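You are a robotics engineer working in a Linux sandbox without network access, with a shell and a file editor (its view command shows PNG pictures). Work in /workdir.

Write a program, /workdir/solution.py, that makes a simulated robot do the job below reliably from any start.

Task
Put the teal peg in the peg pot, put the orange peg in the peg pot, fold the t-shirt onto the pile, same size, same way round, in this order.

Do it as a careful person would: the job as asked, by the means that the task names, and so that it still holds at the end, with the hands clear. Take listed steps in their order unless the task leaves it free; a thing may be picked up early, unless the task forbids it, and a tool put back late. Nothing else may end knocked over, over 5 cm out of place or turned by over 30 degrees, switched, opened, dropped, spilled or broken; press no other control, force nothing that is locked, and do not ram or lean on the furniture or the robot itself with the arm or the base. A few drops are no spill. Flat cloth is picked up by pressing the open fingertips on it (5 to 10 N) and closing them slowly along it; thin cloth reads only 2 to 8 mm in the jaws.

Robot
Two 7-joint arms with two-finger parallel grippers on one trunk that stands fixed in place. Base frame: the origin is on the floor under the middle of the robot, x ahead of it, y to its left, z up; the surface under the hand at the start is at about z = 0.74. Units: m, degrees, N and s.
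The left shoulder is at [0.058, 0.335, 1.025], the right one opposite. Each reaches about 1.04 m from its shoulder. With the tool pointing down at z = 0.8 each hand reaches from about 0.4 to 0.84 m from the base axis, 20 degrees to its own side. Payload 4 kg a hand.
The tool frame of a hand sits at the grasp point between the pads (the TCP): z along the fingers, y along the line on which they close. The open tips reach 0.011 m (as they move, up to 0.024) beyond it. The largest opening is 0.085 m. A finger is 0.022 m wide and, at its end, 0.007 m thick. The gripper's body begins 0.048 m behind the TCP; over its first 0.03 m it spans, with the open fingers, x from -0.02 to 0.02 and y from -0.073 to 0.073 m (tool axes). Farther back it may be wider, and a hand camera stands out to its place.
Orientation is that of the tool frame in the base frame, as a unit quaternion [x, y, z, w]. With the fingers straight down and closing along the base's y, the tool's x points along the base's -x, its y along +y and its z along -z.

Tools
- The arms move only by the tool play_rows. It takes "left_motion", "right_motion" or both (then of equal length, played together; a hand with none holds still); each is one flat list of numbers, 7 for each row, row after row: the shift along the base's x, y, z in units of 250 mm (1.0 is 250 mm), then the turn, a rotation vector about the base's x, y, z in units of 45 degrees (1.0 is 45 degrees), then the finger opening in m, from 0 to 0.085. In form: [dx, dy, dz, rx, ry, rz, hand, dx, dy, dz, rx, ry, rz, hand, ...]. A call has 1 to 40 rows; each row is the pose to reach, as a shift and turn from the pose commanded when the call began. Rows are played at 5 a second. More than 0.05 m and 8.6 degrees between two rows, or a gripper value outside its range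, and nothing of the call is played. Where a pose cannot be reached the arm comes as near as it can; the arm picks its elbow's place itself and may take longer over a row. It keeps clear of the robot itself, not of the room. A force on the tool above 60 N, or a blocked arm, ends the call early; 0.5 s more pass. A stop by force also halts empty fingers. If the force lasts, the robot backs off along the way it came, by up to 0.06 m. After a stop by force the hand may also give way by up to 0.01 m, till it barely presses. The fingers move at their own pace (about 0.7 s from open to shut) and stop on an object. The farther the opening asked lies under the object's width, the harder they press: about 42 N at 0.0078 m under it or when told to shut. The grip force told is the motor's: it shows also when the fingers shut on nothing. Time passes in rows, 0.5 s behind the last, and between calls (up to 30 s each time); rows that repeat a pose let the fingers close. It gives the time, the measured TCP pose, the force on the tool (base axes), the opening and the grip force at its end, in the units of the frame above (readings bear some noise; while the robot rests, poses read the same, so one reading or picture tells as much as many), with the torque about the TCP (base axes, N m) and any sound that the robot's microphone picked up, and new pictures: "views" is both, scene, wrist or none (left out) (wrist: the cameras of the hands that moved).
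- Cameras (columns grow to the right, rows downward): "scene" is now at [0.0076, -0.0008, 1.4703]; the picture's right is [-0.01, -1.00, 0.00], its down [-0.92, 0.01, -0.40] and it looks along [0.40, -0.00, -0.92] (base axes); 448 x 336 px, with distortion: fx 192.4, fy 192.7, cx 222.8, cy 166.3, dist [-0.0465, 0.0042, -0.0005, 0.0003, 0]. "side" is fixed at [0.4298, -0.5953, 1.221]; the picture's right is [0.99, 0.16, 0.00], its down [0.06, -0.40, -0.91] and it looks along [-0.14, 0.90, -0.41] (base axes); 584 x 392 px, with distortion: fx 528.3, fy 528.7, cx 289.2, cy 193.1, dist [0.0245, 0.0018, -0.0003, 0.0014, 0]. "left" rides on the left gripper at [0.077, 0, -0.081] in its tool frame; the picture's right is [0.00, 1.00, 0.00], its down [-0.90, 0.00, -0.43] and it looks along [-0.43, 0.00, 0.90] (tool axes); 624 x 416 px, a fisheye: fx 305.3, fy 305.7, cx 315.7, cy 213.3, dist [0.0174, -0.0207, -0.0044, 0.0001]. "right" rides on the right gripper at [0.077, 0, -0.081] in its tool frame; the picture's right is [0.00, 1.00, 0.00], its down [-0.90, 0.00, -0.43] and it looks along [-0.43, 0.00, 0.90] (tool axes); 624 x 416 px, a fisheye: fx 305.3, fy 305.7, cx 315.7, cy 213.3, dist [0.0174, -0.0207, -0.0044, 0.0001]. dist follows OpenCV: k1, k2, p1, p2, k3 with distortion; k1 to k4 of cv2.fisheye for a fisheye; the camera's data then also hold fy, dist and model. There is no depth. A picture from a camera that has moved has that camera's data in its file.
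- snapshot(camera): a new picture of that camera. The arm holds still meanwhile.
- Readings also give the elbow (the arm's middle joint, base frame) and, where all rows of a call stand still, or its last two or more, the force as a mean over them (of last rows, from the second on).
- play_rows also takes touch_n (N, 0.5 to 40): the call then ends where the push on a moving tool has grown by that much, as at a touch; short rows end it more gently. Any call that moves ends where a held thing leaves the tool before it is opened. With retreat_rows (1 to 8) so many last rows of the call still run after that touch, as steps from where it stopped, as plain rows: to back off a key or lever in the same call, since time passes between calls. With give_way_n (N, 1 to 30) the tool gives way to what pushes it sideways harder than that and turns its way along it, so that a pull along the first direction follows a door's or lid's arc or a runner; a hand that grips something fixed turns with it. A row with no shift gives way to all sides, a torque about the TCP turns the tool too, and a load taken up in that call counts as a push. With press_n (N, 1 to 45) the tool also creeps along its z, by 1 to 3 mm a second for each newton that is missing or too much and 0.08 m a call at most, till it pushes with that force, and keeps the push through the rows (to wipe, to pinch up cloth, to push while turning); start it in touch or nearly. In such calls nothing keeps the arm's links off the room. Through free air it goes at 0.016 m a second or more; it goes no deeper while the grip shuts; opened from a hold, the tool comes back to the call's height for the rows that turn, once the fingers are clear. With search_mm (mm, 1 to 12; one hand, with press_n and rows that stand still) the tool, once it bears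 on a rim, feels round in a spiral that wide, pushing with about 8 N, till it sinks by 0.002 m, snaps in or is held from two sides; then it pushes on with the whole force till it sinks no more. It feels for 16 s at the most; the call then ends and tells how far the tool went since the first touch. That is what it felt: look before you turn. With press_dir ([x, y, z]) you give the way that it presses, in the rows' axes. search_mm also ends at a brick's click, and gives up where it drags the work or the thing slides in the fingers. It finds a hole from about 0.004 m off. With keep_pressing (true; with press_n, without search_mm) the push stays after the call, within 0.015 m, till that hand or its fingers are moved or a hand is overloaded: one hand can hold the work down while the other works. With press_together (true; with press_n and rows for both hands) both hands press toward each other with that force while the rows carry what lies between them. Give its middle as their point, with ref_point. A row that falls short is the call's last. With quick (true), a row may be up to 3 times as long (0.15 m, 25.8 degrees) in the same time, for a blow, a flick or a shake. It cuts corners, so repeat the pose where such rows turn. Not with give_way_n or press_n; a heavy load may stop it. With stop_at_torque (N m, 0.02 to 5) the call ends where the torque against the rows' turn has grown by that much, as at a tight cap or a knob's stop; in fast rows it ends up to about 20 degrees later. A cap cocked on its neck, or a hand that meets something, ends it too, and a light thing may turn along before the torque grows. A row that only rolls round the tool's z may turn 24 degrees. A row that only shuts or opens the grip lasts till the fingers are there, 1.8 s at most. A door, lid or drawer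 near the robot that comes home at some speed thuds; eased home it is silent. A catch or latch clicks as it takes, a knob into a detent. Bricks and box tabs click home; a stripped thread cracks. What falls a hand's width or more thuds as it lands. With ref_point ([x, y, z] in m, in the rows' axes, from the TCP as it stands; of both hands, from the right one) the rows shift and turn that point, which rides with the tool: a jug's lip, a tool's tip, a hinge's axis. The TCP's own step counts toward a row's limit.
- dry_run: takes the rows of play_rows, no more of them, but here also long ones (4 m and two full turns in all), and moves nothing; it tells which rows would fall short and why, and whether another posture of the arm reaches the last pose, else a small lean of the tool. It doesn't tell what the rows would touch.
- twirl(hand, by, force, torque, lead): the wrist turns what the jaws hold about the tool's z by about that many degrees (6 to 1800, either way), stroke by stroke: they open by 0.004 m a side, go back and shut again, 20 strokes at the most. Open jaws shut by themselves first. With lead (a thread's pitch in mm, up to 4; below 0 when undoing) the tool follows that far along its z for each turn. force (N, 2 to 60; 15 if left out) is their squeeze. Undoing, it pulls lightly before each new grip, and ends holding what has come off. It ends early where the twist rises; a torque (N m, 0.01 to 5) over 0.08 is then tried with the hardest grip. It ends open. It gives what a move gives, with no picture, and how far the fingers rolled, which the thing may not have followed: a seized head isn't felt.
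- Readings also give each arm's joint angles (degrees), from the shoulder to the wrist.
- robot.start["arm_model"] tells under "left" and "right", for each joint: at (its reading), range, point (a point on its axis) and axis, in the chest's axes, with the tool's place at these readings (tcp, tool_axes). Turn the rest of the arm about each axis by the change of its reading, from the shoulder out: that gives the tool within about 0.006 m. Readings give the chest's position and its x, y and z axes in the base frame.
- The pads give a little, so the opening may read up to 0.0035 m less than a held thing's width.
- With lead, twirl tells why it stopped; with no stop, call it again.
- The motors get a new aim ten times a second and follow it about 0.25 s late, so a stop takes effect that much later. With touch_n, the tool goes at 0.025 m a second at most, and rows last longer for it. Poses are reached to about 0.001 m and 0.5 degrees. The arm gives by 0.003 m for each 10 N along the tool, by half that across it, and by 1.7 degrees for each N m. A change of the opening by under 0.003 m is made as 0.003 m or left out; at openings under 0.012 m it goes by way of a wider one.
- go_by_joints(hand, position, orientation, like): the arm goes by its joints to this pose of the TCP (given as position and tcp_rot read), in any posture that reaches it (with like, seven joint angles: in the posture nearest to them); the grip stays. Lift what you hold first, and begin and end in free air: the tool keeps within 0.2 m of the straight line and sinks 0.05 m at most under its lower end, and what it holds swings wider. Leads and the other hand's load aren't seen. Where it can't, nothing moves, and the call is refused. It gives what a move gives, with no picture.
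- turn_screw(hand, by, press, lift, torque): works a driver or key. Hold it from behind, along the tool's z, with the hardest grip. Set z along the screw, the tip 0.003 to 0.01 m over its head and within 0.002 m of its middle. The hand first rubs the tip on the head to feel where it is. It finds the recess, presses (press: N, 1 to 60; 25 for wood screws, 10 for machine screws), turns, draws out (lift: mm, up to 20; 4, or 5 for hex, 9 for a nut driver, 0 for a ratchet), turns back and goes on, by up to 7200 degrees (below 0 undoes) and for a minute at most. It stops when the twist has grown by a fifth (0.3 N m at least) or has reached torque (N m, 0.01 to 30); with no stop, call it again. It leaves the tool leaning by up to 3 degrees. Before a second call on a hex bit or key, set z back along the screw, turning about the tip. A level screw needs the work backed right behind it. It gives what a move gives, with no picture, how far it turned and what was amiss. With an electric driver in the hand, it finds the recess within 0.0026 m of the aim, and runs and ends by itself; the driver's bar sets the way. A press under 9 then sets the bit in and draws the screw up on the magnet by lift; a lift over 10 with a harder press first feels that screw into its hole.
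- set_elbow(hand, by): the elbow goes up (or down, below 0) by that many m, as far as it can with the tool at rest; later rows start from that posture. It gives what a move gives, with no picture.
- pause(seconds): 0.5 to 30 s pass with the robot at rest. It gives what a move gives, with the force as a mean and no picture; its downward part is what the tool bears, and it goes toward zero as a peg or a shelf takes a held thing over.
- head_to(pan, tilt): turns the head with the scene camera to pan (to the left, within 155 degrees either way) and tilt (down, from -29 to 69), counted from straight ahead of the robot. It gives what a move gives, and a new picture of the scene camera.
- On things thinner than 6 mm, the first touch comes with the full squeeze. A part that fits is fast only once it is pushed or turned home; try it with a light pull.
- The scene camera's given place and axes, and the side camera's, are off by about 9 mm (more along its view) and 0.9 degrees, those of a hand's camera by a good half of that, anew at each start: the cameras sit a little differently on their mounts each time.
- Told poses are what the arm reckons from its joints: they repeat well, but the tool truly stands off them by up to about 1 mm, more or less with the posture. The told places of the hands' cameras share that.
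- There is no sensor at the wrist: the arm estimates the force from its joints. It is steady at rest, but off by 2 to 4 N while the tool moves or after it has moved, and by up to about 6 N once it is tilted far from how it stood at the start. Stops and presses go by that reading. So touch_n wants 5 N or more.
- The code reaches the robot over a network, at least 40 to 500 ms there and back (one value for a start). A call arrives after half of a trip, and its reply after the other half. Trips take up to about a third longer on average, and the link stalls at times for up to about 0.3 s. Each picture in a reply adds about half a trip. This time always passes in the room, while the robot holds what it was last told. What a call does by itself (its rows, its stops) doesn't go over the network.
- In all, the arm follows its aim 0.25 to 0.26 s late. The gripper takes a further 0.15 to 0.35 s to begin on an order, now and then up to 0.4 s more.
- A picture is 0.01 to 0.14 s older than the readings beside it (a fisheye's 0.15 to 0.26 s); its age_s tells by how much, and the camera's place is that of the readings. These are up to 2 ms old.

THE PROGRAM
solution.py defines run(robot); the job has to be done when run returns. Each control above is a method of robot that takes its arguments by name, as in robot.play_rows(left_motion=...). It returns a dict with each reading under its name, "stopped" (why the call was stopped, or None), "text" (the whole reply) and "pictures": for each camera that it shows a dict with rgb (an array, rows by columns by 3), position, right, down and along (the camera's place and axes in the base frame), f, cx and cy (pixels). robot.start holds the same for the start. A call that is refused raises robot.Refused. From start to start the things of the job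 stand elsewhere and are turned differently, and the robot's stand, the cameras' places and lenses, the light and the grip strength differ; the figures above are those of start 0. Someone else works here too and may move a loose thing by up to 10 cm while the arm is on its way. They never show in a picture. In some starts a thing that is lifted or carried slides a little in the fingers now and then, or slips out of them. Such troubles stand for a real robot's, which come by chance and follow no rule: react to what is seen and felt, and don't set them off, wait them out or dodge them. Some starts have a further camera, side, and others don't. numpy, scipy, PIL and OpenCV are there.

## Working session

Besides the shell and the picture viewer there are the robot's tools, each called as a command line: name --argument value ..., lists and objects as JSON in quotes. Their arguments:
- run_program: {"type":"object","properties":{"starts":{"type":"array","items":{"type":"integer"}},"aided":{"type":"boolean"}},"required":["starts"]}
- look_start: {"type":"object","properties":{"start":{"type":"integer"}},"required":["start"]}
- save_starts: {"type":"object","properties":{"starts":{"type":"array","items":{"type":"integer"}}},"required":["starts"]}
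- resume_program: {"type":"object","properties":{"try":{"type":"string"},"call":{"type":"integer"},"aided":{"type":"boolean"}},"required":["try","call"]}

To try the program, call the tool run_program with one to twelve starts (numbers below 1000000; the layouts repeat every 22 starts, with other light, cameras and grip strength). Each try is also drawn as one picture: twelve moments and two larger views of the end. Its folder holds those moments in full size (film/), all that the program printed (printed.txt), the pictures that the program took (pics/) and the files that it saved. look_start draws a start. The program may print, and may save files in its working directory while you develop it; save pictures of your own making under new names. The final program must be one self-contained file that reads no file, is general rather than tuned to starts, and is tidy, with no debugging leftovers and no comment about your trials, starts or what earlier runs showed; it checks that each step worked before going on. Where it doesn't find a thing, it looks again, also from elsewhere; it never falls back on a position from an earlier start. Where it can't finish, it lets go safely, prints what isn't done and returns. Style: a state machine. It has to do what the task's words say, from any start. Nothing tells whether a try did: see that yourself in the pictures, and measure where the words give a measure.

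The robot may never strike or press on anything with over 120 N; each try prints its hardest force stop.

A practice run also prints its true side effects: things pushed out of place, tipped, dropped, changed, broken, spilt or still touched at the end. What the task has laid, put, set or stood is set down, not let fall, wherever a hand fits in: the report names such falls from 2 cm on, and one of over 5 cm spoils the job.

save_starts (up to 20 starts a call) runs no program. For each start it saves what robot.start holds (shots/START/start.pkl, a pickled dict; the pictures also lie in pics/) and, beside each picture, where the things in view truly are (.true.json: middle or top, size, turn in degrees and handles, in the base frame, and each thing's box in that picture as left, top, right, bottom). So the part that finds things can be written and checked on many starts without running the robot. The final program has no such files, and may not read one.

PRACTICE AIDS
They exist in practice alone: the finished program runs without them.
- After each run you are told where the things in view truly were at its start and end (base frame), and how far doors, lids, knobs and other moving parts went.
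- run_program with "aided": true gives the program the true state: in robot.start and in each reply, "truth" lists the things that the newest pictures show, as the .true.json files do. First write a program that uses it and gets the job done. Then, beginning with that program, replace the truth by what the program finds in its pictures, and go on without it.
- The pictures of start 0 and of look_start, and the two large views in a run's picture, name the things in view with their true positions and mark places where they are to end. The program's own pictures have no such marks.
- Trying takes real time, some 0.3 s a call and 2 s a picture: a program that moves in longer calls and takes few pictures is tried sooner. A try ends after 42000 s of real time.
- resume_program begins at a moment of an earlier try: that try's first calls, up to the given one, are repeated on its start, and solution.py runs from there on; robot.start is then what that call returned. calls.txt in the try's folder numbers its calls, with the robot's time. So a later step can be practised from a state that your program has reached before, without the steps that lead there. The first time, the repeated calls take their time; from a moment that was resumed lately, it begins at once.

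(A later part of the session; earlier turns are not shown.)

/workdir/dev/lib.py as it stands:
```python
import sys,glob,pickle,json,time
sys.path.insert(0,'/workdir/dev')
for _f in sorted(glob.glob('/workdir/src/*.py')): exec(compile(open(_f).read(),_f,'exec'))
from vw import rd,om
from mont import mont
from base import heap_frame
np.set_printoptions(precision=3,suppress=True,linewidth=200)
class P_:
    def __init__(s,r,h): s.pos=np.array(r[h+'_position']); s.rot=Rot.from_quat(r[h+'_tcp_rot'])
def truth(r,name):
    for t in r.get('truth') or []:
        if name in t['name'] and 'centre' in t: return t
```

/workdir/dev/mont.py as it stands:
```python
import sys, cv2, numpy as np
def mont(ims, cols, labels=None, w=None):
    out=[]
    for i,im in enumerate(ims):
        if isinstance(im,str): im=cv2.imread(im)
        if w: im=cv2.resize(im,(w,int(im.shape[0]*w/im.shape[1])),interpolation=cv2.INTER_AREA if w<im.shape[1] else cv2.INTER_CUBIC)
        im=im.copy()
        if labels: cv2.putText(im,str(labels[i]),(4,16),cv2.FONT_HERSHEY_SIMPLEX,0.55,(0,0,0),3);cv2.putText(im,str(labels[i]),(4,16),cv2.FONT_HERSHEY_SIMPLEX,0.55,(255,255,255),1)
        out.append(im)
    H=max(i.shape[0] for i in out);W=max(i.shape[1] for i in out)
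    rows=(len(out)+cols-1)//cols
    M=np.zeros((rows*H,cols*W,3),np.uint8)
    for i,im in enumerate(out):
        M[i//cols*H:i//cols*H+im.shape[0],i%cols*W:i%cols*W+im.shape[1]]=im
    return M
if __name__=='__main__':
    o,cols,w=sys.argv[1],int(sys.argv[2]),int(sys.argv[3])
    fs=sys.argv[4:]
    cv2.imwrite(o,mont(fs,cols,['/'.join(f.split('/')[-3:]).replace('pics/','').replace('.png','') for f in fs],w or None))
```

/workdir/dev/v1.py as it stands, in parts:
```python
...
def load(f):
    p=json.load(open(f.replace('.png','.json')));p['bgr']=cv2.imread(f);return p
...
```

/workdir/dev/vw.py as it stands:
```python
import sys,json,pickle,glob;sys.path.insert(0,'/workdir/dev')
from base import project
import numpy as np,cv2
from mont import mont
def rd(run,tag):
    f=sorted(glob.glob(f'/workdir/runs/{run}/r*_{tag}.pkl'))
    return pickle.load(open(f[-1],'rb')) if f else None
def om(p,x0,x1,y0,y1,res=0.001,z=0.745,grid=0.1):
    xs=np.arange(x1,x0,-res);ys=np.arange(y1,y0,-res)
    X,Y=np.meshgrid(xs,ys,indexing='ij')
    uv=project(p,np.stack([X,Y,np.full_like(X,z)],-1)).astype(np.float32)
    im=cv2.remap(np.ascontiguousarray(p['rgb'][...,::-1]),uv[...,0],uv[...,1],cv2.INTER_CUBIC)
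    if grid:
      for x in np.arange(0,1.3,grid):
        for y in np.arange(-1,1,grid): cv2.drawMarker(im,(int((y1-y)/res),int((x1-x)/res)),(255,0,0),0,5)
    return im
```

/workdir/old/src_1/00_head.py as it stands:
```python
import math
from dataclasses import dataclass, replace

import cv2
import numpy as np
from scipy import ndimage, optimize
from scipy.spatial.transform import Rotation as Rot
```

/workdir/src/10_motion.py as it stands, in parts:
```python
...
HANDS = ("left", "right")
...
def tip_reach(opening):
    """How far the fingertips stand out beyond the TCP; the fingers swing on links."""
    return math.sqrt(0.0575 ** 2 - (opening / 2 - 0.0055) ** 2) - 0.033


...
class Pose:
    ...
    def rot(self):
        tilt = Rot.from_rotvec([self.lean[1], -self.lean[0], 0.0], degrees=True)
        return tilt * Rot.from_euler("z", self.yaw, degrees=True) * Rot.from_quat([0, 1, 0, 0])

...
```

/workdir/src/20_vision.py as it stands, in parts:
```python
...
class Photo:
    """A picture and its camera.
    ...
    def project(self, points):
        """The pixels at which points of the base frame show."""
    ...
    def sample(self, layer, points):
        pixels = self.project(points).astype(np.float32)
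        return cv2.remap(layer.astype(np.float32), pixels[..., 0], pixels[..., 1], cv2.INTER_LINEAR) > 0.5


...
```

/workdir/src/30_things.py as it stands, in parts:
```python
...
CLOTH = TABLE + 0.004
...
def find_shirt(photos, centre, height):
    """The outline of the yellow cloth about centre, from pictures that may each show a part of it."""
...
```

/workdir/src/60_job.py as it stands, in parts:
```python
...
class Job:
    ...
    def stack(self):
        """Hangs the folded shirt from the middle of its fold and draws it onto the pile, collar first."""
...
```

```bash
cd /workdir; cat > dev/looks.py <<'EOF'
# fused top-down views of every two-handed look of a batch:  looks.py BATCH [starts] [tags] [res]
import sys; sys.path.insert(0,'/workdir/dev')
from lib import *
import os
def photos(run,r):
    off=pickle.load(open(f'{run}/offsets.pkl','rb')); out=[]
    for h in HANDS:
        if h in r['pictures']:
            p=P_(r,h); out.append(Photo(r['pictures'][h],off[h],p.pos+p.rot.apply([0.011,0,tip_reach(min(.085,r[h+'_gripper_width']))])))
    return out
def fuse(phs,c,half=0.27,res=0.002,z=0.744):
    xs=np.arange(c[0]+half,c[0]-half,-res);ys=np.arange(c[1]+half,c[1]-half,-res); X,Y=np.meshgrid(xs,ys,indexing='ij'); P3=np.dstack([X,Y,np.full_like(X,z)])
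    im=np.zeros(X.shape+(3,),np.uint8); best=np.full(X.shape,9.)
    for ph in phs:
        uv=ph.project(P3).astype(np.float32); I=cv2.remap(np.ascontiguousarray(ph.data['rgb'][...,::-1]),uv[...,0],uv[...,1],cv2.INTER_CUBIC)
        d=np.hypot(X-ph.position[0],Y-ph.position[1])+3*~ph.sample(ph.clear,P3); k=d<best; im[k]=I[k]; best[k]=d[k]
    px=lambda q:np.round(np.stack([c[1]+half-np.asarray(q)[...,1],c[0]+half-np.asarray(q)[...,0]],-1)/res).astype(np.int32)
    for x in np.arange(0,1.3,.05):
        for y in np.arange(-1,1,.05): cv2.circle(im,tuple(px([x,y])),0,(255,0,0),-1)
    return im,px
if __name__=='__main__':
    b=sys.argv[1]; starts=eval(sys.argv[2]); tags=sys.argv[3].split(','); res=float(sys.argv[4]); cols=int(sys.argv[5]); mx=int(sys.argv[6]) if len(sys.argv)>6 else 1
    half=float(os.environ.get('HALF',.27)); ims=[];lab=[]
    for n in starts:
        run=glob.glob(f'/workdir/runs/{b}_start{n}*')[0]
        for tag in tags:
            k=0
            for f in sorted(glob.glob(f'{run}/r*_{tag}*.pkl')):
                r=pickle.load(open(f,'rb'))
                if not('left' in r['pictures'] and 'right' in r['pictures'] or tag=='inspect' and 'right' in r['pictures']): continue
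                phs=photos(run,r); s=truth(r,'yellow'); c=np.array(s['centre'][:2]) if s else np.mean([p.position[:2] for p in phs],0)
                im,px=fuse(phs,c,half,res,0.8 if tag=='inspect' else .744); o=find_shirt(phs,c,0.8 if tag=='inspect' else CLOTH)
                if o is not None and os.environ.get('OUT'): cv2.polylines(im,[px(o.points)],True,(255,0,0),1)
                if s:
                    for q in s['own_corners']+[s['neck']]: cv2.circle(im,tuple(px(q[:2])),2,(0,0,255),-1)
                ims.append(im);lab.append(f"{n} {os.path.basename(f)[1:-4][:14]}"); k+=1
                if k>=mx: break
            for _ in range(mx-k): ims.append(np.zeros((10,10,3),np.uint8));lab.append('')
    cv2.imwrite('/workdir/tmp/a.png',mont(ims,cols,lab))
EOF
OUT=1 python3 dev/looks.py 007 "[44,45,46,47,48,49,53,56,62,63,65]" spread_by,turn_over 0.0022 6 1
```

```text
(no output)
```

View /workdir/tmp/a.png

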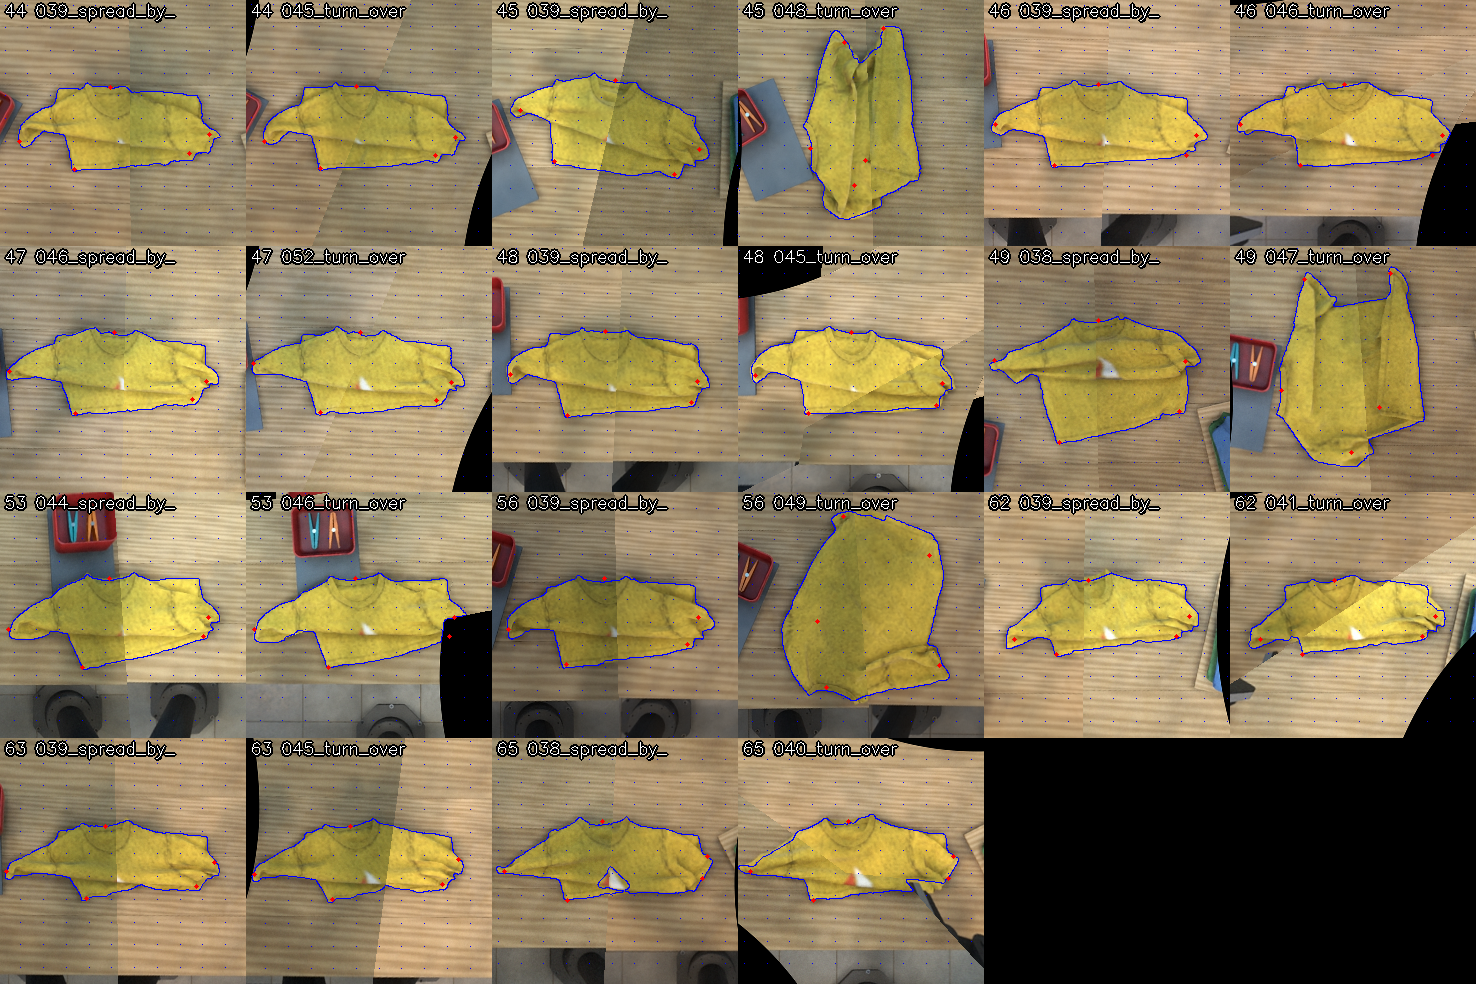

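```bash
cd /workdir; wc -l src/*.py dev/*.py; cat src/00_head.py src/10_motion.py
```

```text
   17 src/00_head.py
  253 src/10_motion.py
  205 src/20_vision.py
  133 src/30_things.py
  166 src/40_scene.py
  108 src/50_handling.py
  242 src/60_job.py
  122 dev/base.py
   26 dev/dbg.py
   12 dev/e1.py
   27 dev/e2.py
   80 dev/e3.py
   30 dev/fake.py
  147 dev/fake2.py
   68 dev/foot.py
   31 dev/kin.py
   12 dev/lib.py
   39 dev/looks.py
   19 dev/mont.py
   20 dev/v1.py
   24 dev/v2.py
   19 dev/v3.py
    6 dev/var.py
   16 dev/vw.py
 1822 total
"""Puts the teal and the orange peg into the peg pot, then folds the t-shirt onto the pile.

The job is a state machine (see Job). Each state looks, acts, checks what came of it and
names the state to go on with. Lengths are in m and angles in degrees, in the base frame.
"""
import math
from collections import Counter
from dataclasses import dataclass, replace

import cv2
import numpy as np
from scipy import ndimage, stats
from scipy.spatial.transform import Rotation as Rot


class Stuck(Exception):
    """The job can't go on; the text tells why."""


# ---------------------------------------------------------------- motion

HANDS = ("left", "right")
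SIDE = {"left": 1.0, "right": -1.0}
OTHER = {"left": "right", "right": "left"}
UPPER_ARM, FOREARM, HAND_LENGTH = 0.4207, 0.3144, 0.3095
WRIST_REACH, WRIST_ROLL = 0.712, 135
FINGER_WIDTH, FINGER_THICKNESS = 0.022, 0.007
OPEN = 0.085
UP = np.array([0.0, 0.0, 1.0])
UPRIGHT = np.zeros(2)


def unit(degrees):
    return np.array([math.cos(math.radians(degrees)), math.sin(math.radians(degrees))])


def heading(v):
    return math.degrees(math.atan2(v[1], v[0]))


def wrap(angle, period=360.0):
    return (angle + period / 2) % period - period / 2


def at(xy, z):
    return np.array([xy[0], xy[1], z], float)


def both(make):
    return {hand: make(hand) for hand in HANDS}


def tip_reach(opening):
    """How far the fingertips stand out beyond the TCP; the fingers swing on links."""
    return math.sqrt(0.0575 ** 2 - (opening / 2 - 0.0055) ** 2) - 0.033


TIPS = UP * tip_reach(0.0)


@dataclass(frozen=True, eq=False)
class Pose:
    """A tool pose. The fingers point down, then lean by |lean| degrees toward `lean`.

    yaw turns the tool about the vertical: the camera sits toward yaw + 180 degrees
    and the jaws close along yaw + 90 degrees. It is not wrapped, as the wrist isn't endless.
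    """
    pos: np.ndarray
    yaw: float
    lean: np.ndarray
    grip: float

    @classmethod
    def bringing(cls, carried, point, yaw, lean, grip):
        """The pose that brings `carried`, a point of the tool frame, to `point`."""
        pose = cls(np.array(point, float), yaw, np.array(lean, float), grip)
        return pose.moved(-pose.rot.apply(carried))

    @property
    def rot(self):
        tilt = Rot.from_rotvec([self.lean[1], -self.lean[0], 0.0], degrees=True)
        return tilt * Rot.from_euler("z", self.yaw, degrees=True) * Rot.from_quat([0, 1, 0, 0])

    @property
    def fingers(self):
        return self.rot.apply(UP)

    @property
    def tips(self):
        return self.pos + self.rot.apply(TIPS)

    def but(self, **changes):
        return replace(self, **changes)

    def moved(self, shift):
        return replace(self, pos=self.pos + shift)

    def toward(self, other, t):
        return Pose(self.pos + (other.pos - self.pos) * t, self.yaw + (other.yaw - self.yaw) * t,
                    self.lean + (other.lean - self.lean) * t, self.grip + (other.grip - self.grip) * t)


class Arms:
    """Moves the hands through poses and keeps track of what they were told."""

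    REST = np.array([0.35, 0.52, 1.06])
    REST_JOINTS = [-32.0, 6.0, 0.0, 98.0, 0.0, 76.0, 0.0]

    def __init__(self, robot):
        self.robot = robot
        self.reading = robot.start
        chest = np.array(robot.start["chest position"])
        self.shoulder = both(lambda hand: chest + robot.start["arm_model"][hand]["point"][1])
        self.pose = both(lambda hand: self.resting(hand).but(
            yaw=self.easy_yaw(hand, self.reading[hand + "_position"]) - SIDE[hand] * self.joints(hand)[6]))
        self.pose = both(self.measured)

    def joints(self, hand):
        return self.reading[hand + "_joint angles"]

    def width(self, hand):
        return self.reading[hand + "_gripper_width"]

    def push(self, hand):
        """How hard the hand bears down."""
        return self.reading[hand + "_wrist_force"][2]

    def measured(self, hand):
        rot = Rot.from_quat(self.reading[hand + "_tcp_rot"])
        fingers = rot.apply(UP)
        lean = unit(heading(fingers)) * math.degrees(math.acos(np.clip(-fingers[2], -1, 1)))
        upright = Rot.from_rotvec([-lean[1], lean[0], 0.0], degrees=True) * rot
        told = self.pose[hand]
        yaw = told.yaw + wrap(heading(upright.apply([-1, 0, 0])) - told.yaw)
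        return Pose(np.array(self.reading[hand + "_position"]), yaw, lean, told.grip)

    def nearest(self, point):
        return min(HANDS, key=lambda hand: np.linalg.norm(point[:2] - self.shoulder[hand][:2]))

    def bearing(self, hand, point):
        return heading(np.asarray(point)[:2] - self.shoulder[hand][:2])

    def easy_yaw(self, hand, point):
        """The yaw that has the wrist in the middle of its roll."""
        return 180 + self.bearing(hand, point)

    def yaw_closing(self, hand, point, closing, like=None):
        """A yaw within the wrist's roll whose jaws close along that heading, as near to `like` as can be."""
        easy = self.easy_yaw(hand, point)
        nearest = easy + wrap(closing - 90 - easy, 180)
        yaws = [yaw for yaw in (nearest, nearest - 180, nearest + 180) if abs(yaw - easy) <= WRIST_ROLL]
        return min(yaws, key=lambda yaw: abs(yaw - (easy if like is None else like)))

    def reaches(self, hand, pose):
        """Whether the wrist is within the arm's span and need not bend past its stop."""
        wrist = pose.pos - HAND_LENGTH * pose.fingers - self.shoulder[hand]
        span = np.linalg.norm(wrist)
        if not 0.28 < span <= WRIST_REACH:
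            return False
        crook = math.acos((FOREARM ** 2 + span ** 2 - UPPER_ARM ** 2) / (2 * FOREARM * span))
        slope = math.asin(wrist[2] / span) - crook
        forearm = at(unit(heading(wrist)) * math.cos(slope), math.sin(slope))
        return forearm @ pose.fingers > math.cos(math.radians(100))

    def reaching(self, hand, point, yaw, grip, lean=UPRIGHT, carried=TIPS):
        """The pose with the fingertips at point, leaning along the arm as far as the reach asks."""
        out, easy = unit(self.bearing(hand, point)), self.easy_yaw(hand, point)
        yaw = np.clip(yaw, easy - WRIST_ROLL, easy + WRIST_ROLL)
        for extra in sorted(range(-30, 80, 2), key=abs):
            pose = Pose.bringing(carried, point, yaw, lean + out * extra, grip)
            if self.reaches(hand, pose):
                return pose
        raise Stuck(f"the {hand} hand can't reach {np.round(point, 2)}")

    def raised(self, height, poses):
        """These poses, that much higher."""
        return {hand: self.reaching(hand, pose.tips + UP * height, pose.yaw, pose.grip, pose.lean)
                for hand, pose in poses.items()}

    def rising(self, hands, level):
        """The way straight up from where these hands are, toward that level."""
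        return {hand: self.raised(np.clip(level - self.pose[hand].pos[2], 0, 0.12), {hand: self.pose[hand]})[hand]
                for hand in hands}

    def standing(self, hand, point, yaw, opening, lean=UPRIGHT):
        """The pose with both open fingertips on the level of point.

        It leans across the jaws only, and turns from yaw where the reach asks for more than that.
        """
        slack = self.easy_yaw(hand, point) - yaw
        for turn in range(0, WRIST_ROLL + 1, 5):
            turned = yaw + np.clip(slack, -turn, turn)
            for tilt in sorted(range(-46 - turn // 4, 35, 2), key=lambda tilt: abs(tilt - lean @ unit(turned))):
                corner = UP * FINGER_WIDTH / 2 * abs(math.sin(math.radians(tilt)))
                pose = Pose.bringing(UP * tip_reach(opening), point + corner, turned, unit(turned) * tilt, opening)
                if self.reaches(hand, pose):
                    return pose
        raise Stuck(f"the {hand} hand can't reach {np.round(point, 2)}")

    def resting(self, hand):
        pos = self.REST * [1, SIDE[hand], 1]
        return Pose(pos, self.easy_yaw(hand, pos), UPRIGHT, OPEN)

    def rest(self, *hands):
        """Draws hands up and aside, and brings their arms into the posture with the elbow up."""
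        for hand in hands:
            if self.wound_up(hand) and self.pose[hand].pos[2] > 0.95:
                self.unwind(hand)
        self.move(self.rising(hands, 1.0), {hand: self.resting(hand) for hand in hands})
        for hand in hands:
            if self.wound_up(hand):
                self.unwind(hand)

    def make_way_for(self, hand):
        if np.linalg.norm(self.pose[OTHER[hand]].pos - self.resting(OTHER[hand]).pos) > 0.02:
            self.rest(OTHER[hand])

    def wound_up(self, hand):
        """Whether the upper arm or the wrist has rolled far from its middle."""
        return abs(self.joints(hand)[2]) > 45 or abs(self.joints(hand)[6]) > 125

    def unwind(self, hand):
        pose = self.resting(hand)
        try:
            self.reading = self.robot.go_by_joints(hand=hand, position=pose.pos.tolist(),
                                                   orientation=pose.rot.as_quat().tolist(), like=self.REST_JOINTS)
        except self.robot.Refused:
            return
        self.pose[hand] = pose.but(grip=self.pose[hand].grip)
        self.pose[hand] = self.measured(hand)

    def move(self, *stations, step=0.045, views=None, **options):
        """Goes through stations ({hand: Pose}, optionally with "step") and tells whether it got to the last."""
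        hands = [hand for hand in HANDS if any(hand in station for station in stations)]
        now = {hand: self.pose[hand] for hand in hands}
        path = []
        for station in stations:
            goal = {hand: station.get(hand, now[hand]) for hand in hands}
            count = max(self.rows_between(now[hand], goal[hand], station.get("step", step)) for hand in hands)
            path += [{hand: now[hand].toward(goal[hand], k / count) for hand in hands} for k in range(1, count + 1)]
            now = goal
        for first in range(0, len(path), 40):
            if views and first + 40 >= len(path):
                options["views"] = views
            if not self.play(path[first:first + 40], dict(options)):
                return False
        return True

    @staticmethod
    def rows_between(a, b, step):
        turn = math.hypot(np.linalg.norm(b.lean - a.lean), b.yaw - a.yaw) + np.linalg.norm(b.lean - a.lean) * 0.4
        return max(1, math.ceil(np.linalg.norm(b.pos - a.pos) / step), math.ceil(turn / 8.2))

    def play(self, path, options):
        for hand in path[0]:
            origin, rows = self.pose[hand], []
            back = origin.rot.inv()
            for station in path:
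                pose = station[hand]
                rows += [*((pose.pos - origin.pos) / 0.25), *((pose.rot * back).as_rotvec(degrees=True) / 45),
                         min(max(pose.grip, 0.0), OPEN)]
            options[hand + "_motion"] = [round(float(value), 6) for value in rows]
        self.reading = self.robot.play_rows(**options)
        self.pose.update(path[-1])
        arrived = not self.reading["stopped"] and "out of reach" not in self.reading["text"] and all(
            np.linalg.norm(pose.pos - self.reading[hand + "_position"]) < 0.015 for hand, pose in path[-1].items())
        if not arrived:
            for hand in path[-1]:
                self.pose[hand] = self.measured(hand)
        return arrived
```

```bash
cd /workdir; cat src/50_handling.py src/60_job.py; cat dev/foot.py dev/var.py
```

```text
# ---------------------------------------------------------------- handling

PEG_OPENING, PEG_TIPS = 0.036, TABLE + 0.008
BITE = 0.012
PINCH_OPENING = 0.03
SWEEP = 0.022


class Handling:
    """What the hands do to pegs and cloth."""

    def __init__(self, arms, scene):
        self.arms, self.scene = arms, scene

    def holds_peg(self, hand):
        return 0.008 < self.arms.width(hand) < 0.028

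    def take_peg(self, hand, peg):
        """Grips a peg across, where the fingers have most room beside the pot, and lifts it."""
        arms = self.arms
        finger = np.meshgrid([-FINGER_WIDTH / 2, 0, FINGER_WIDTH / 2], np.array([-1, 1]) * (PEG_OPENING / 2 + 0.014))

        def merit(shift):
            return min(self.scene.pot.distance(peg.frame.point(finger[0] + shift, finger[1])).min(), 0.008) - 0.1 * abs(shift)

        shift = max(np.linspace(-0.02, 0.02, 21), key=merit)
        point = at(peg.frame.point(shift, 0), PEG_TIPS)
        outward = arms.easy_yaw(hand, point) + 25 * SIDE[hand]
        grip = arms.standing(hand, point, arms.yaw_closing(hand, point, peg.frame.angle + 90, outward), PEG_OPENING)
        if arms.move(arms.raised(0.1, {hand: grip}), arms.raised(0.03, {hand: grip})):
            if arms.move({hand: grip}, step=0.01, touch_n=12) or arms.pose[hand].pos[2] < grip.pos[2] + 0.003:
                arms.move({hand: grip.but(grip=0.0)})
        if not (arms.pose[hand].grip == 0 and self.holds_peg(hand)):
            self.let_go({hand: PEG_OPENING})
            return None
        middle = grip.rot.inv().apply(at(peg.centre, PEG_MIDDLE) - grip.pos)
        arms.move(arms.raised(0.1, {hand: arms.pose[hand]}))
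        return middle if self.holds_peg(hand) else None

    def set_peg(self, hand, middle, taken):
        """Sets the held peg, whose middle is given in the tool frame, down in the freer half of the pot."""
        arms, pot = self.arms, self.scene.pot
        place = max((pot.frame.point(ahead, 0) for ahead in (0.02, -0.02)),
                    key=lambda place: min([np.linalg.norm(place - other) for other in taken], default=0))
        yaw = arms.yaw_closing(hand, place, pot.frame.angle, arms.easy_yaw(hand, place))
        floor = arms.reaching(hand, at(place, POT_FLOOR + 0.008), yaw, 0.0, arms.pose[hand].lean, middle)
        if not arms.move(arms.raised(0.09, {hand: floor}), arms.raised(0.05, {hand: floor})) or not self.holds_peg(hand):
            return False
        arms.move({hand: floor.moved(UP * -0.008)}, step=0.01, touch_n=8)
        if arms.pose[hand].pos[2] > floor.pos[2] + 0.025:
            arms.move(arms.raised(0.09, {hand: floor}))
            return False
        self.let_go({hand: arms.width(hand) + 0.009})
        return True

    def let_go(self, openings):
        opened = {hand: self.arms.pose[hand].but(grip=opening) for hand, opening in openings.items()}
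        self.arms.move(opened)
        self.arms.move(self.arms.raised(0.1, opened))

    def holds_cloth(self, hand):
        return self.arms.pose[hand].grip == 0 and self.arms.width(hand) > 0.0008

    def at_edge(self, hand, edge, like=None, lean=UPRIGHT):
        """The open pose to pinch an edge; `edge` is a frame on it that looks into the cloth."""
        point = edge.point(BITE - PINCH_OPENING / 2, 0)
        yaw = self.arms.yaw_closing(hand, point, edge.angle, like)
        return self.arms.standing(hand, at(point, self.scene.level(edge.origin) - 0.0005), yaw, PINCH_OPENING, lean)

    def pinch(self, poses, *approach):
        """Presses the open fingertips on the cloth and shuts them; tells whether all hands then hold it."""
        arms = self.arms
        if not arms.move(*approach or [arms.raised(0.11, poses)], arms.raised(0.03, poses)):
            return False
        idle = {hand: arms.push(hand) for hand in poses}
        arms.move(arms.raised(0.006, poses), poses)
        eased = {hand: pose.moved(UP * 0.0003 * max(arms.push(hand) - idle[hand] - 10, 0)) for hand, pose in poses.items()}
        arms.move(eased, {hand: pose.but(grip=0.0) for hand, pose in eased.items()})
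        if all(self.holds_cloth(hand) for hand in poses):
            return True
        self.let_go({hand: PINCH_OPENING for hand in poses})
        return False

    def carry(self, *stations, step=0.045):
        """Takes pinched cloth through stations; tells whether it is still held at the last."""
        return self.arms.move(*stations, step=step) and all(self.holds_cloth(hand) for hand in stations[-1])

    def swing(self, ends, height, stretch=None):
        """Folds: takes pinched edges over in flat arcs, which leave the cloth slack, to these poses."""
        stations = []
        for phase in np.linspace(0, math.pi, 7)[1:-1]:
            station = {}
            for hand, end in ends.items():
                start = self.arms.pose[hand]
                pose = start.toward(end, (1 - math.cos(phase)) / 2)
                rise = height * np.linalg.norm(end.tips - start.tips) / 2 * math.sin(phase)
                station[hand] = self.arms.reaching(hand, pose.tips + UP * rise, pose.yaw, 0.0, pose.lean)
            stations.append(station)
        return self.carry(*stations, ends, step=0.04)

    def release(self, onward):
        """Opens, and sweeps the edges that stood up in the jaws flat along the given ways."""
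        opened = {hand: self.arms.pose[hand].but(grip=PINCH_OPENING) for hand in onward}
        swept = {hand: self.arms.reaching(hand, pose.tips + at(onward[hand] * SWEEP, 0), pose.yaw, pose.grip, pose.lean)
                 for hand, pose in opened.items()}
        self.arms.move(opened, swept, self.arms.raised(0.05, swept))


# ---------------------------------------------------------------- the job

SHIRT_LENGTH, SHIRT_WIDTH, CUFF_SPAN = 0.435, 0.31, 0.445
# The room that the cloth and the hands need about a lane, as discs (ahead, to either side, radius).
ROOM_FACE_UP = [(0.03, 0.15, 0.05), (0.1, 0.16, 0.0), (0.17, 0.21, 0.03), (0.23, 0.21, 0.01), (0.28, 0.2, 0.0)]
ROOM_FACE_DOWN = [(0.0, 0.07, 0.0), (0.05, 0.15, 0.0), (0.12, 0.21, 0.04), (0.2, 0.17, 0.0), (0.27, 0.16, 0.0),
                  (0.34, 0.16, 0.0), (0.42, 0.16, 0.04)]
P = dict(cuff_turn=(0, 0), turn="hem", hem_in=0.02, s=0.135, smooth=0.0, lay_drag=0.03, side_allow=0.0, side_arc=0.6, stretch=0.005,
         half="collar", half_allow=0.0, half_arc=0.7, half_lat=0.07, stack_lean=0, stack_allow=0.0, stack_open=0.03, reverse=0.12, cuff_roll=60, cross_lean=36, own_lean=20)


class Job:
    """The state machine. Each state returns the next one, and the last returns None."""

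    ATTEMPTS = 4

    def __init__(self, robot):
        self.arms = Arms(robot)
        self.scene = Scene(robot, self.arms)
        self.handling = Handling(self.arms, self.scene)
        self.to_do = ["the teal peg isn't in the pot", "the orange peg isn't in the pot",
                      "the t-shirt isn't folded on the pile"]
        self.shirt = None

    def run(self):
        state, visits = self.survey, Counter()
        while state:
            visits[state] += 1
            if visits[state] > self.ATTEMPTS:
                raise Stuck(f"the step {state.__name__} keeps failing")
            state = state()

    def survey(self):
        self.scene.overview()
        self.scene.look_at_pile()
        self.scene.look_at_pot()
        return self.put_teal_peg

    def put_teal_peg(self):
        return self.put_orange_peg if self.put_peg("teal", {}) else self.put_teal_peg

    def put_orange_peg(self):
        if not self.put_peg("orange", self.potted):
            return self.put_orange_peg
        self.scene.look_at_mat()
        return self.spread_by_cuffs

    def put_peg(self, colour, potted):
        scene, handling = self.scene, self.handling
        hand = self.arms.nearest(scene.pot.centre)
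        peg = scene.peg(colour, hand)
        middle = handling.take_peg(hand, peg)
        if middle is None:
            return False
        for _ in range(self.ATTEMPTS):
            if not handling.holds_peg(hand) or handling.set_peg(hand, middle, potted.values()):
                break
            scene.search("pot", POT_RIM, 0.26, scene.note_pot, hand, grip=0.0)
        self.potted = scene.pegs_in_pot()
        return colour in self.potted

    def held_out(self, frame, ahead, height, half_span):
        """Both hands side by side over a lane, their jaws closing along it."""
        return both(lambda hand: self.arms.reaching(hand, at(frame.point(ahead, SIDE[hand] * half_span), TABLE + height),
                                                    frame.angle + 180 + 90 * SIDE[hand], 0.0))

    def spread_by_cuffs(self):
        """Lifts the heap by the cuffs, which stick out of it, and lays it with its hem toward the robot."""
        arms, scene, handling = self.arms, self.scene, self.handling
        corners = farthest_corners(scene.heap(), scene.table.frame.left)
        closing = heading(corners["left"].origin - corners["right"].origin) - 90
        poses = {}
        for k, (hand, corner) in enumerate(corners.items()):
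            point = corner.point(0.024, 0)
            yaw = arms.yaw_closing(hand, point, closing + P["cuff_turn"][k], closing + 180 + 90 * SIDE[hand])
            poses[hand] = arms.standing(hand, at(point, scene.level(point) + 0.0005), yaw, 0.04)
        if not handling.pinch(poses, arms.raised(0.2, poses)):
            return self.spread_by_cuffs
        lane, half = scene.lane(ROOM_FACE_UP), CUFF_SPAN / 2 - 0.01
        if not (handling.carry(self.held_out(lane, 0.05, 0.336, 0.17), self.held_out(lane, 0.0, 0.346, half))
                and handling.carry(self.held_out(lane, 0.27, 0.126, half), self.held_out(lane, 0.26, 0.1, half),
                                   self.held_out(lane, 0.27 - P["reverse"], 0.012, half), step=0.04)):
            return self.put_down
        handling.release(both(lambda hand: lane.left * SIDE[hand] * 0))
        self.shirt = scene.spread(lane, 0.27)
        return self.turn_over

    def put_down(self):
        raise Stuck("lost the cloth")

    def turn_over(self):
        """Hangs the shirt from two corners and draws it out flat, face down and collar toward the robot."""
        arms, scene, handling = self.arms, self.scene, self.handling
        lane = scene.lane(ROOM_FACE_DOWN)
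        shirt = self.shirt.centred(0.08, 0.35)
        edges = {}
        for hand, side in SIDE.items():
            if P["turn"] == "hem":
                left = shirt.extreme([-1.5, side])[1] - side * P["hem_in"]
                edges[hand] = Frame(shirt.frame.point(shirt.end(-1, left), left), shirt.frame.angle)
            else:
                left = side * P["s"]
                edges[hand] = Frame(shirt.frame.point(shirt.end(1, left), left), shirt.frame.angle + 180 + side * 15)
        if P["smooth"]:
            press = both(lambda hand: arms.standing(hand, at(shirt.frame.point(0.04, SIDE[hand] * 0.1), TABLE + 0.001), shirt.frame.angle + 180 + 90 * SIDE[hand], 0.02))
            back = both(lambda hand: press[hand].moved(at(-shirt.frame.ahead * P["smooth"], 0)))
            arms.move(both(lambda hand: press[hand].moved(UP * 0.02)), press, back, both(lambda hand: back[hand].moved(UP * 0.06)))
        if not handling.pinch(both(lambda hand: handling.at_edge(hand, edges[hand], shirt.frame.angle + 180 + 90 * SIDE[hand]))):
            self.shirt = scene.spread(shirt.frame, shirt.length)
            return self.turn_over
        half = np.linalg.norm(edges["left"].origin - edges["right"].origin) / 2
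        if P["turn"] == "hem":
            way = 1
            lift = both(lambda hand: arms.reaching(hand, arms.pose[hand].tips + at(shirt.frame.ahead * 0.04, 0.2), arms.pose[hand].yaw, 0.0))
            hang = [lift, self.held_out(lane, 0.0, 0.46, half)]
            end = SHIRT_LENGTH - 0.0
            lay = [self.held_out(lane, end - 0.22 + P["lay_drag"] - 0.03, 0.23, half), self.held_out(lane, end - 0.03, 0.03, half), self.held_out(lane, end, 0.012, half)]
            hang[-1] = self.held_out(lane, max(-0.05, 0.0 - P["lay_drag"]), 0.46, half)
        else:
            way = -1
            lift = both(lambda hand: arms.reaching(hand, arms.pose[hand].tips + UP * 0.2, arms.pose[hand].yaw, 0.0))
            hang = [lift, self.held_out(lane, 0.39, 0.446, half), self.held_out(lane, 0.5, 0.456, half)]
            lay = [self.held_out(lane, 0.28, 0.246, half), self.held_out(lane, 0.07, 0.031, half), self.held_out(lane, 0.04, 0.008, half)]
        if not (handling.carry(*hang) and handling.carry(*lay)):
            return self.put_down
        handling.release(both(lambda hand: lane.ahead * way))
        self.shirt = scene.spread(lane, SHIRT_LENGTH).centred(0.52, 0.92)
        return self.fold_first_side

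    def fold_first_side(self):
        if not self.fold_side("left", self.scene.pile.width / 2):
            return self.fold_first_side
        return self.fold_second_side

    def fold_second_side(self):
        if not self.fold_side("right", self.scene.pile.width / 2):
            return self.fold_second_side
        self.shirt = self.shirt.centred(0.15, 0.9)
        return self.fold_across

    def fold_side(self, own, line):
        """Folds one side in at that distance from the middle, by the hem's corner and the cuff."""
        arms, handling, shirt = self.arms, self.handling, self.shirt
        side, across, frame = SIDE[own], OTHER[own], shirt.frame
        corner = shirt.extreme([1, side])[0] - 0.025
        cuff = max(shirt.extreme([-0.2, side], ahead=(0, 0.22))[0] - 0.02, 0.06)
        spots = {own: (corner, shirt.side(side, corner)), across: (cuff, shirt.side(side, cuff))}
        edges = {hand: Frame(frame.point(ahead, side * out), frame.angle - side * (90 if hand == own else 50))
                 for hand, (ahead, out) in spots.items()}
        reach_over = unit(arms.bearing(across, edges[across].origin)) * P['cross_lean']
        poses = {own: handling.at_edge(own, edges[own], lean=frame.ahead * P['own_lean']), across: handling.at_edge(across, edges[across], lean=reach_over)}
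        apart = {own: arms.raised(0.16, poses)[own],
                 across: arms.reaching(across, at(frame.point(cuff, -side * 0.1), TABLE + 0.08), poses[across].yaw, PINCH_OPENING, poses[across].lean / 2)}
        held = handling.pinch(poses, apart, arms.raised(0.05, poses))
        if held:
            ends = {}
            for hand, (ahead, out) in spots.items():
                ahead += P["stretch"] * (1 if hand == own else -1)
                point = at(frame.point(ahead, side * (2 * line - out + BITE + P["side_allow"])), TABLE + 0.012)
                yaw = poses[hand].yaw - (0 if hand == own else side * P["cuff_roll"])
                ends[hand] = arms.reaching(hand, point, yaw, 0.0, poses[hand].lean * (1 if hand == own else 0.3))
            held = handling.swing(ends, P["side_arc"])
            handling.release(both(lambda hand: -side * frame.left))
        arms.move({**arms.rising([own], 0.92), across: apart[across]})
        self.shirt = self.scene.spread(frame, shirt.length)
        return held

    def fold_across(self):
        """Folds the strip over to the length of those on the pile."""
        arms, handling, shirt = self.arms, self.handling, self.shirt
        frame, length = shirt.frame, self.scene.pile.length
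        if P["half"] == "collar":
            way = 1
            spots = both(lambda hand: (shirt.end(-1, SIDE[hand] * P["half_lat"]), SIDE[hand] * P["half_lat"]))
            poses = both(lambda hand: handling.at_edge(hand, Frame(frame.point(*spots[hand]), frame.angle),
                                                       frame.angle + 180 + 90 * SIDE[hand], -SIDE[hand] * frame.left * 12))
        else:
            way = -1
            spots = both(lambda hand: shirt.extreme([1, SIDE[hand]]) - [0.004, SIDE[hand] * 0.012])
            poses = both(lambda hand: handling.at_edge(hand, Frame(frame.point(*spots[hand]), frame.angle + 180 + SIDE[hand] * 40),
                                                       frame.angle + 180 - 50 * SIDE[hand], unit(frame.angle - 50 * SIDE[hand]) * 20))
        held = handling.pinch(poses)
        if held:
            ends = both(lambda hand: arms.reaching(
                hand, at(frame.point(2 * length - spots[hand][0] - way * (BITE + P["half_allow"]), frame.local(poses[hand].tips[:2])[1]), TABLE + 0.018),
                poses[hand].yaw, 0.0, poses[hand].lean if way > 0 else -SIDE[hand] * frame.left * 14))
            held = handling.swing(ends, P["half_arc"])
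            handling.release(both(lambda hand: way * frame.ahead))
        if not held:
            self.shirt = self.scene.spread(frame, shirt.length).centred(0.15, 0.9)
            return self.fold_across
        self.shirt = self.scene.spread(Frame(frame.point(length if way > 0 else 0, 0), frame.angle), length).centred(0.15, 0.8)
        return self.stack

    def stack(self):
        """Hangs the folded shirt from the middle of its fold and draws it onto the pile, collar first."""
        arms, scene, handling, shirt = self.arms, self.scene, self.handling, self.shirt
        hand = arms.nearest(scene.pile.centre)
        scene.look_at_pile()
        pile, frame = scene.pile, shirt.frame
        way = 1 if P["half"] == "collar" else -1
        edge = Frame(frame.point(shirt.end(-way, 0), 0), frame.angle + 90 - 90 * way)
        pose = handling.at_edge(hand, edge, frame.angle + 180 + 90 * SIDE[hand])
        pose = pose.but(grip=P["stack_open"])
        if not handling.pinch({hand: pose}):
            self.shirt = scene.spread(frame, shirt.length)
            return self.stack
        yaw = pose.yaw + pile.frame.angle - frame.angle

        def over_pile(ahead, height, lean=0):
            point = at(pile.frame.point(ahead - pile.length / 2, 0), PILE_TOP + height)
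            return {hand: arms.reaching(hand, point, yaw, 0.0, pile.frame.ahead * lean)}

        lift = [{hand: arms.reaching(hand, at(edge.point(ahead, 0), TABLE + height), pose.yaw, 0.0)}
                for ahead, height in ((0.04, 0.1), (0.14, 0.2), (0.18, 0.31))]
        end = BITE + P["stack_allow"]
        if not (handling.carry(*lift, over_pile(0.27, 0.26))
                and handling.carry(over_pile(end + 0.13, 0.125, P["stack_lean"] / 2), over_pile(end + 0.02, 0.025, P["stack_lean"]),
                                   over_pile(end, 0.01, P["stack_lean"]), step=0.035)):
            return self.put_down
        handling.release({hand: -pile.frame.ahead})
        return self.inspect

    def inspect(self):
        arms, scene = self.arms, self.scene
        hand = arms.nearest(scene.pile.centre)
        photos = scene.look({hand: scene.viewpoint(hand, at(scene.pile.centre, PILE_TOP), 0.38)})
        outline = find_shirt(photos, scene.pile.centre, PILE_TOP + 0.006)
        local = scene.pile.frame.local(outline.points)
        print("on pile", local.min(axis=0), local.max(axis=0), scene.pile.length, scene.pile.width, outline.area)
        arms.rest(*HANDS)
        return None


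def run(robot):
    job = Job(robot)
    try:
        job.run()
    except Stuck as reason:
        print("Stuck:", reason)


# ---- development harness
import time, os, re, sys, pickle, traceback
T0 = time.time()
N = int(re.search(r"start(\d+)", os.getcwd()).group(1))
LOG = open('log.txt', 'w')
TAG = ['init']; CNT = [0]
def log(*a):
    print(*a, file=LOG, flush=True)
class Spy:
    def __init__(s, robot):
        s.r = robot; s.start = robot.start; s.Refused = robot.Refused
    def __getattr__(s, name):
        f = getattr(s.r, name)
        def g(**k):
            CNT[0] += 1
            try: r = f(**k)
            except s.Refused as e:
                log(CNT[0], TAG[0], name, 'REFUSED', e); raise
            n = max([len(k[m]) // 7 for m in ('left_motion', 'right_motion') if m in k], default=0)
            who = sys._getframe(1); chain = []
            while who and len(chain) < 6:
                chain.append(who.f_code.co_name); who = who.f_back
            chain = [c for c in chain if c not in ('play', 'move', 'g', 'run', '<lambda>', 'w')][:2]
            if 'left_position' in r:
                log(f"{CNT[0]} [+{time.time()-T0:.0f}] {TAG[0]} {'<'.join(chain)} {name} n{n} t{r['time_s']} {r['stopped'] or ''}",
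                    *[f"| {h[0]} {np.round(r[h+'_position'],3).tolist()} F{r[h+'_wrist_force']} w{r[h+'_gripper_width']} j{np.round(r[h+'_joint angles']).astype(int).tolist()}" for h in HANDS if name != 'play_rows' or h + '_motion' in k])
            for l in r['text'].split('\n'):
                if not re.match(r'(time_s|left_|right_|left joints|right joints|chest|head pan)', l): log('     !', l[:300])
            if r.get('pictures'):
                for t in r.get('truth') or []:
                    if 'yellow' in t['name'] and 'own_corners' in t: log('      TRUE own', t['own_corners'], 'neck', t['neck'], 'open', t['lies_open'], 'top', t['top_z'], 'corners', t['corners']); break
                pickle.dump(r, open(f'r{CNT[0]:03d}_{TAG[0]}.pkl', 'wb'))
            return r
        return g
def _wrap_state(name):
    f = getattr(Job, name)
    def w(self):
        TAG[0] = name; log('==', name); return f(self)
    w.__name__ = name; setattr(Job, name, w)
for _n, _v in list(vars(Job).items()):
    if callable(_v) and hasattr(_v, '__code__') and _v.__code__.co_argcount == 1 and _n != 'run': _wrap_state(_n)
_carry = Handling.carry
def carry(self, *a, **k):
    ok = _carry(self, *a, **k)
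    if SNAP and 'side' in self.arms.robot.start['pictures']: self.arms.robot.snapshot(camera='side')
    return ok
Handling.carry = carry
def _spy_result(cls, name):
    f = getattr(cls, name)
    def w(self, *a, **k):
        v = f(self, *a, **k)
        d = lambda fr: dict(origin=np.round(fr.origin, 4).tolist(), angle=round(float(fr.angle), 1))
        if isinstance(v, Frame): log('   ', name, d(v))
        elif isinstance(v, Box): log('   ', name, a[0], d(v.frame), round(v.length, 3), round(v.width, 3))
        elif isinstance(v, Spread): log('   ', name, d(v.frame), 'len', round(v.length, 3), 'area', round(v.outline.area, 4))
        pickle.dump({h: self.offset[h] for h in HANDS}, open('offsets.pkl', 'wb'))
        return v
    setattr(cls, name, w)
for _n in ('lane', 'search', 'spread'): _spy_result(Scene, _n)
_run = run
def run(robot):
    P.update(VAR.get(N, {})); log(P)
    pickle.dump(robot.start, open('r000_start.pkl', 'wb'))
    try: _run(Spy(robot))
    except Exception:
        log(traceback.format_exc()); print(traceback.format_exc()[-300:])
SNAP = True
C = (14, 35)
VAR = {44: dict(), 45: dict(half='hem', stack_lean=30, cuff_turn=C), 46: dict(turn='sh', smooth=0.08, stack_lean=30, cuff_turn=C),
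       47: dict(half='hem', cuff_turn=C, lay_drag=0.06), 48: dict(turn='sh', s=0.15, half='hem', cuff_turn=C), 49: dict(stack_lean=30, cuff_turn=C, reverse=0.04),
       53: dict(cuff_turn=C), 55: dict(hem_in=0.035), 56: dict(turn='sh', s=0.12, smooth=0.08, cuff_turn=C), 62: dict(half='hem', stack_lean=30),
       63: dict(turn='sh', half='hem'), 65: dict()}
```

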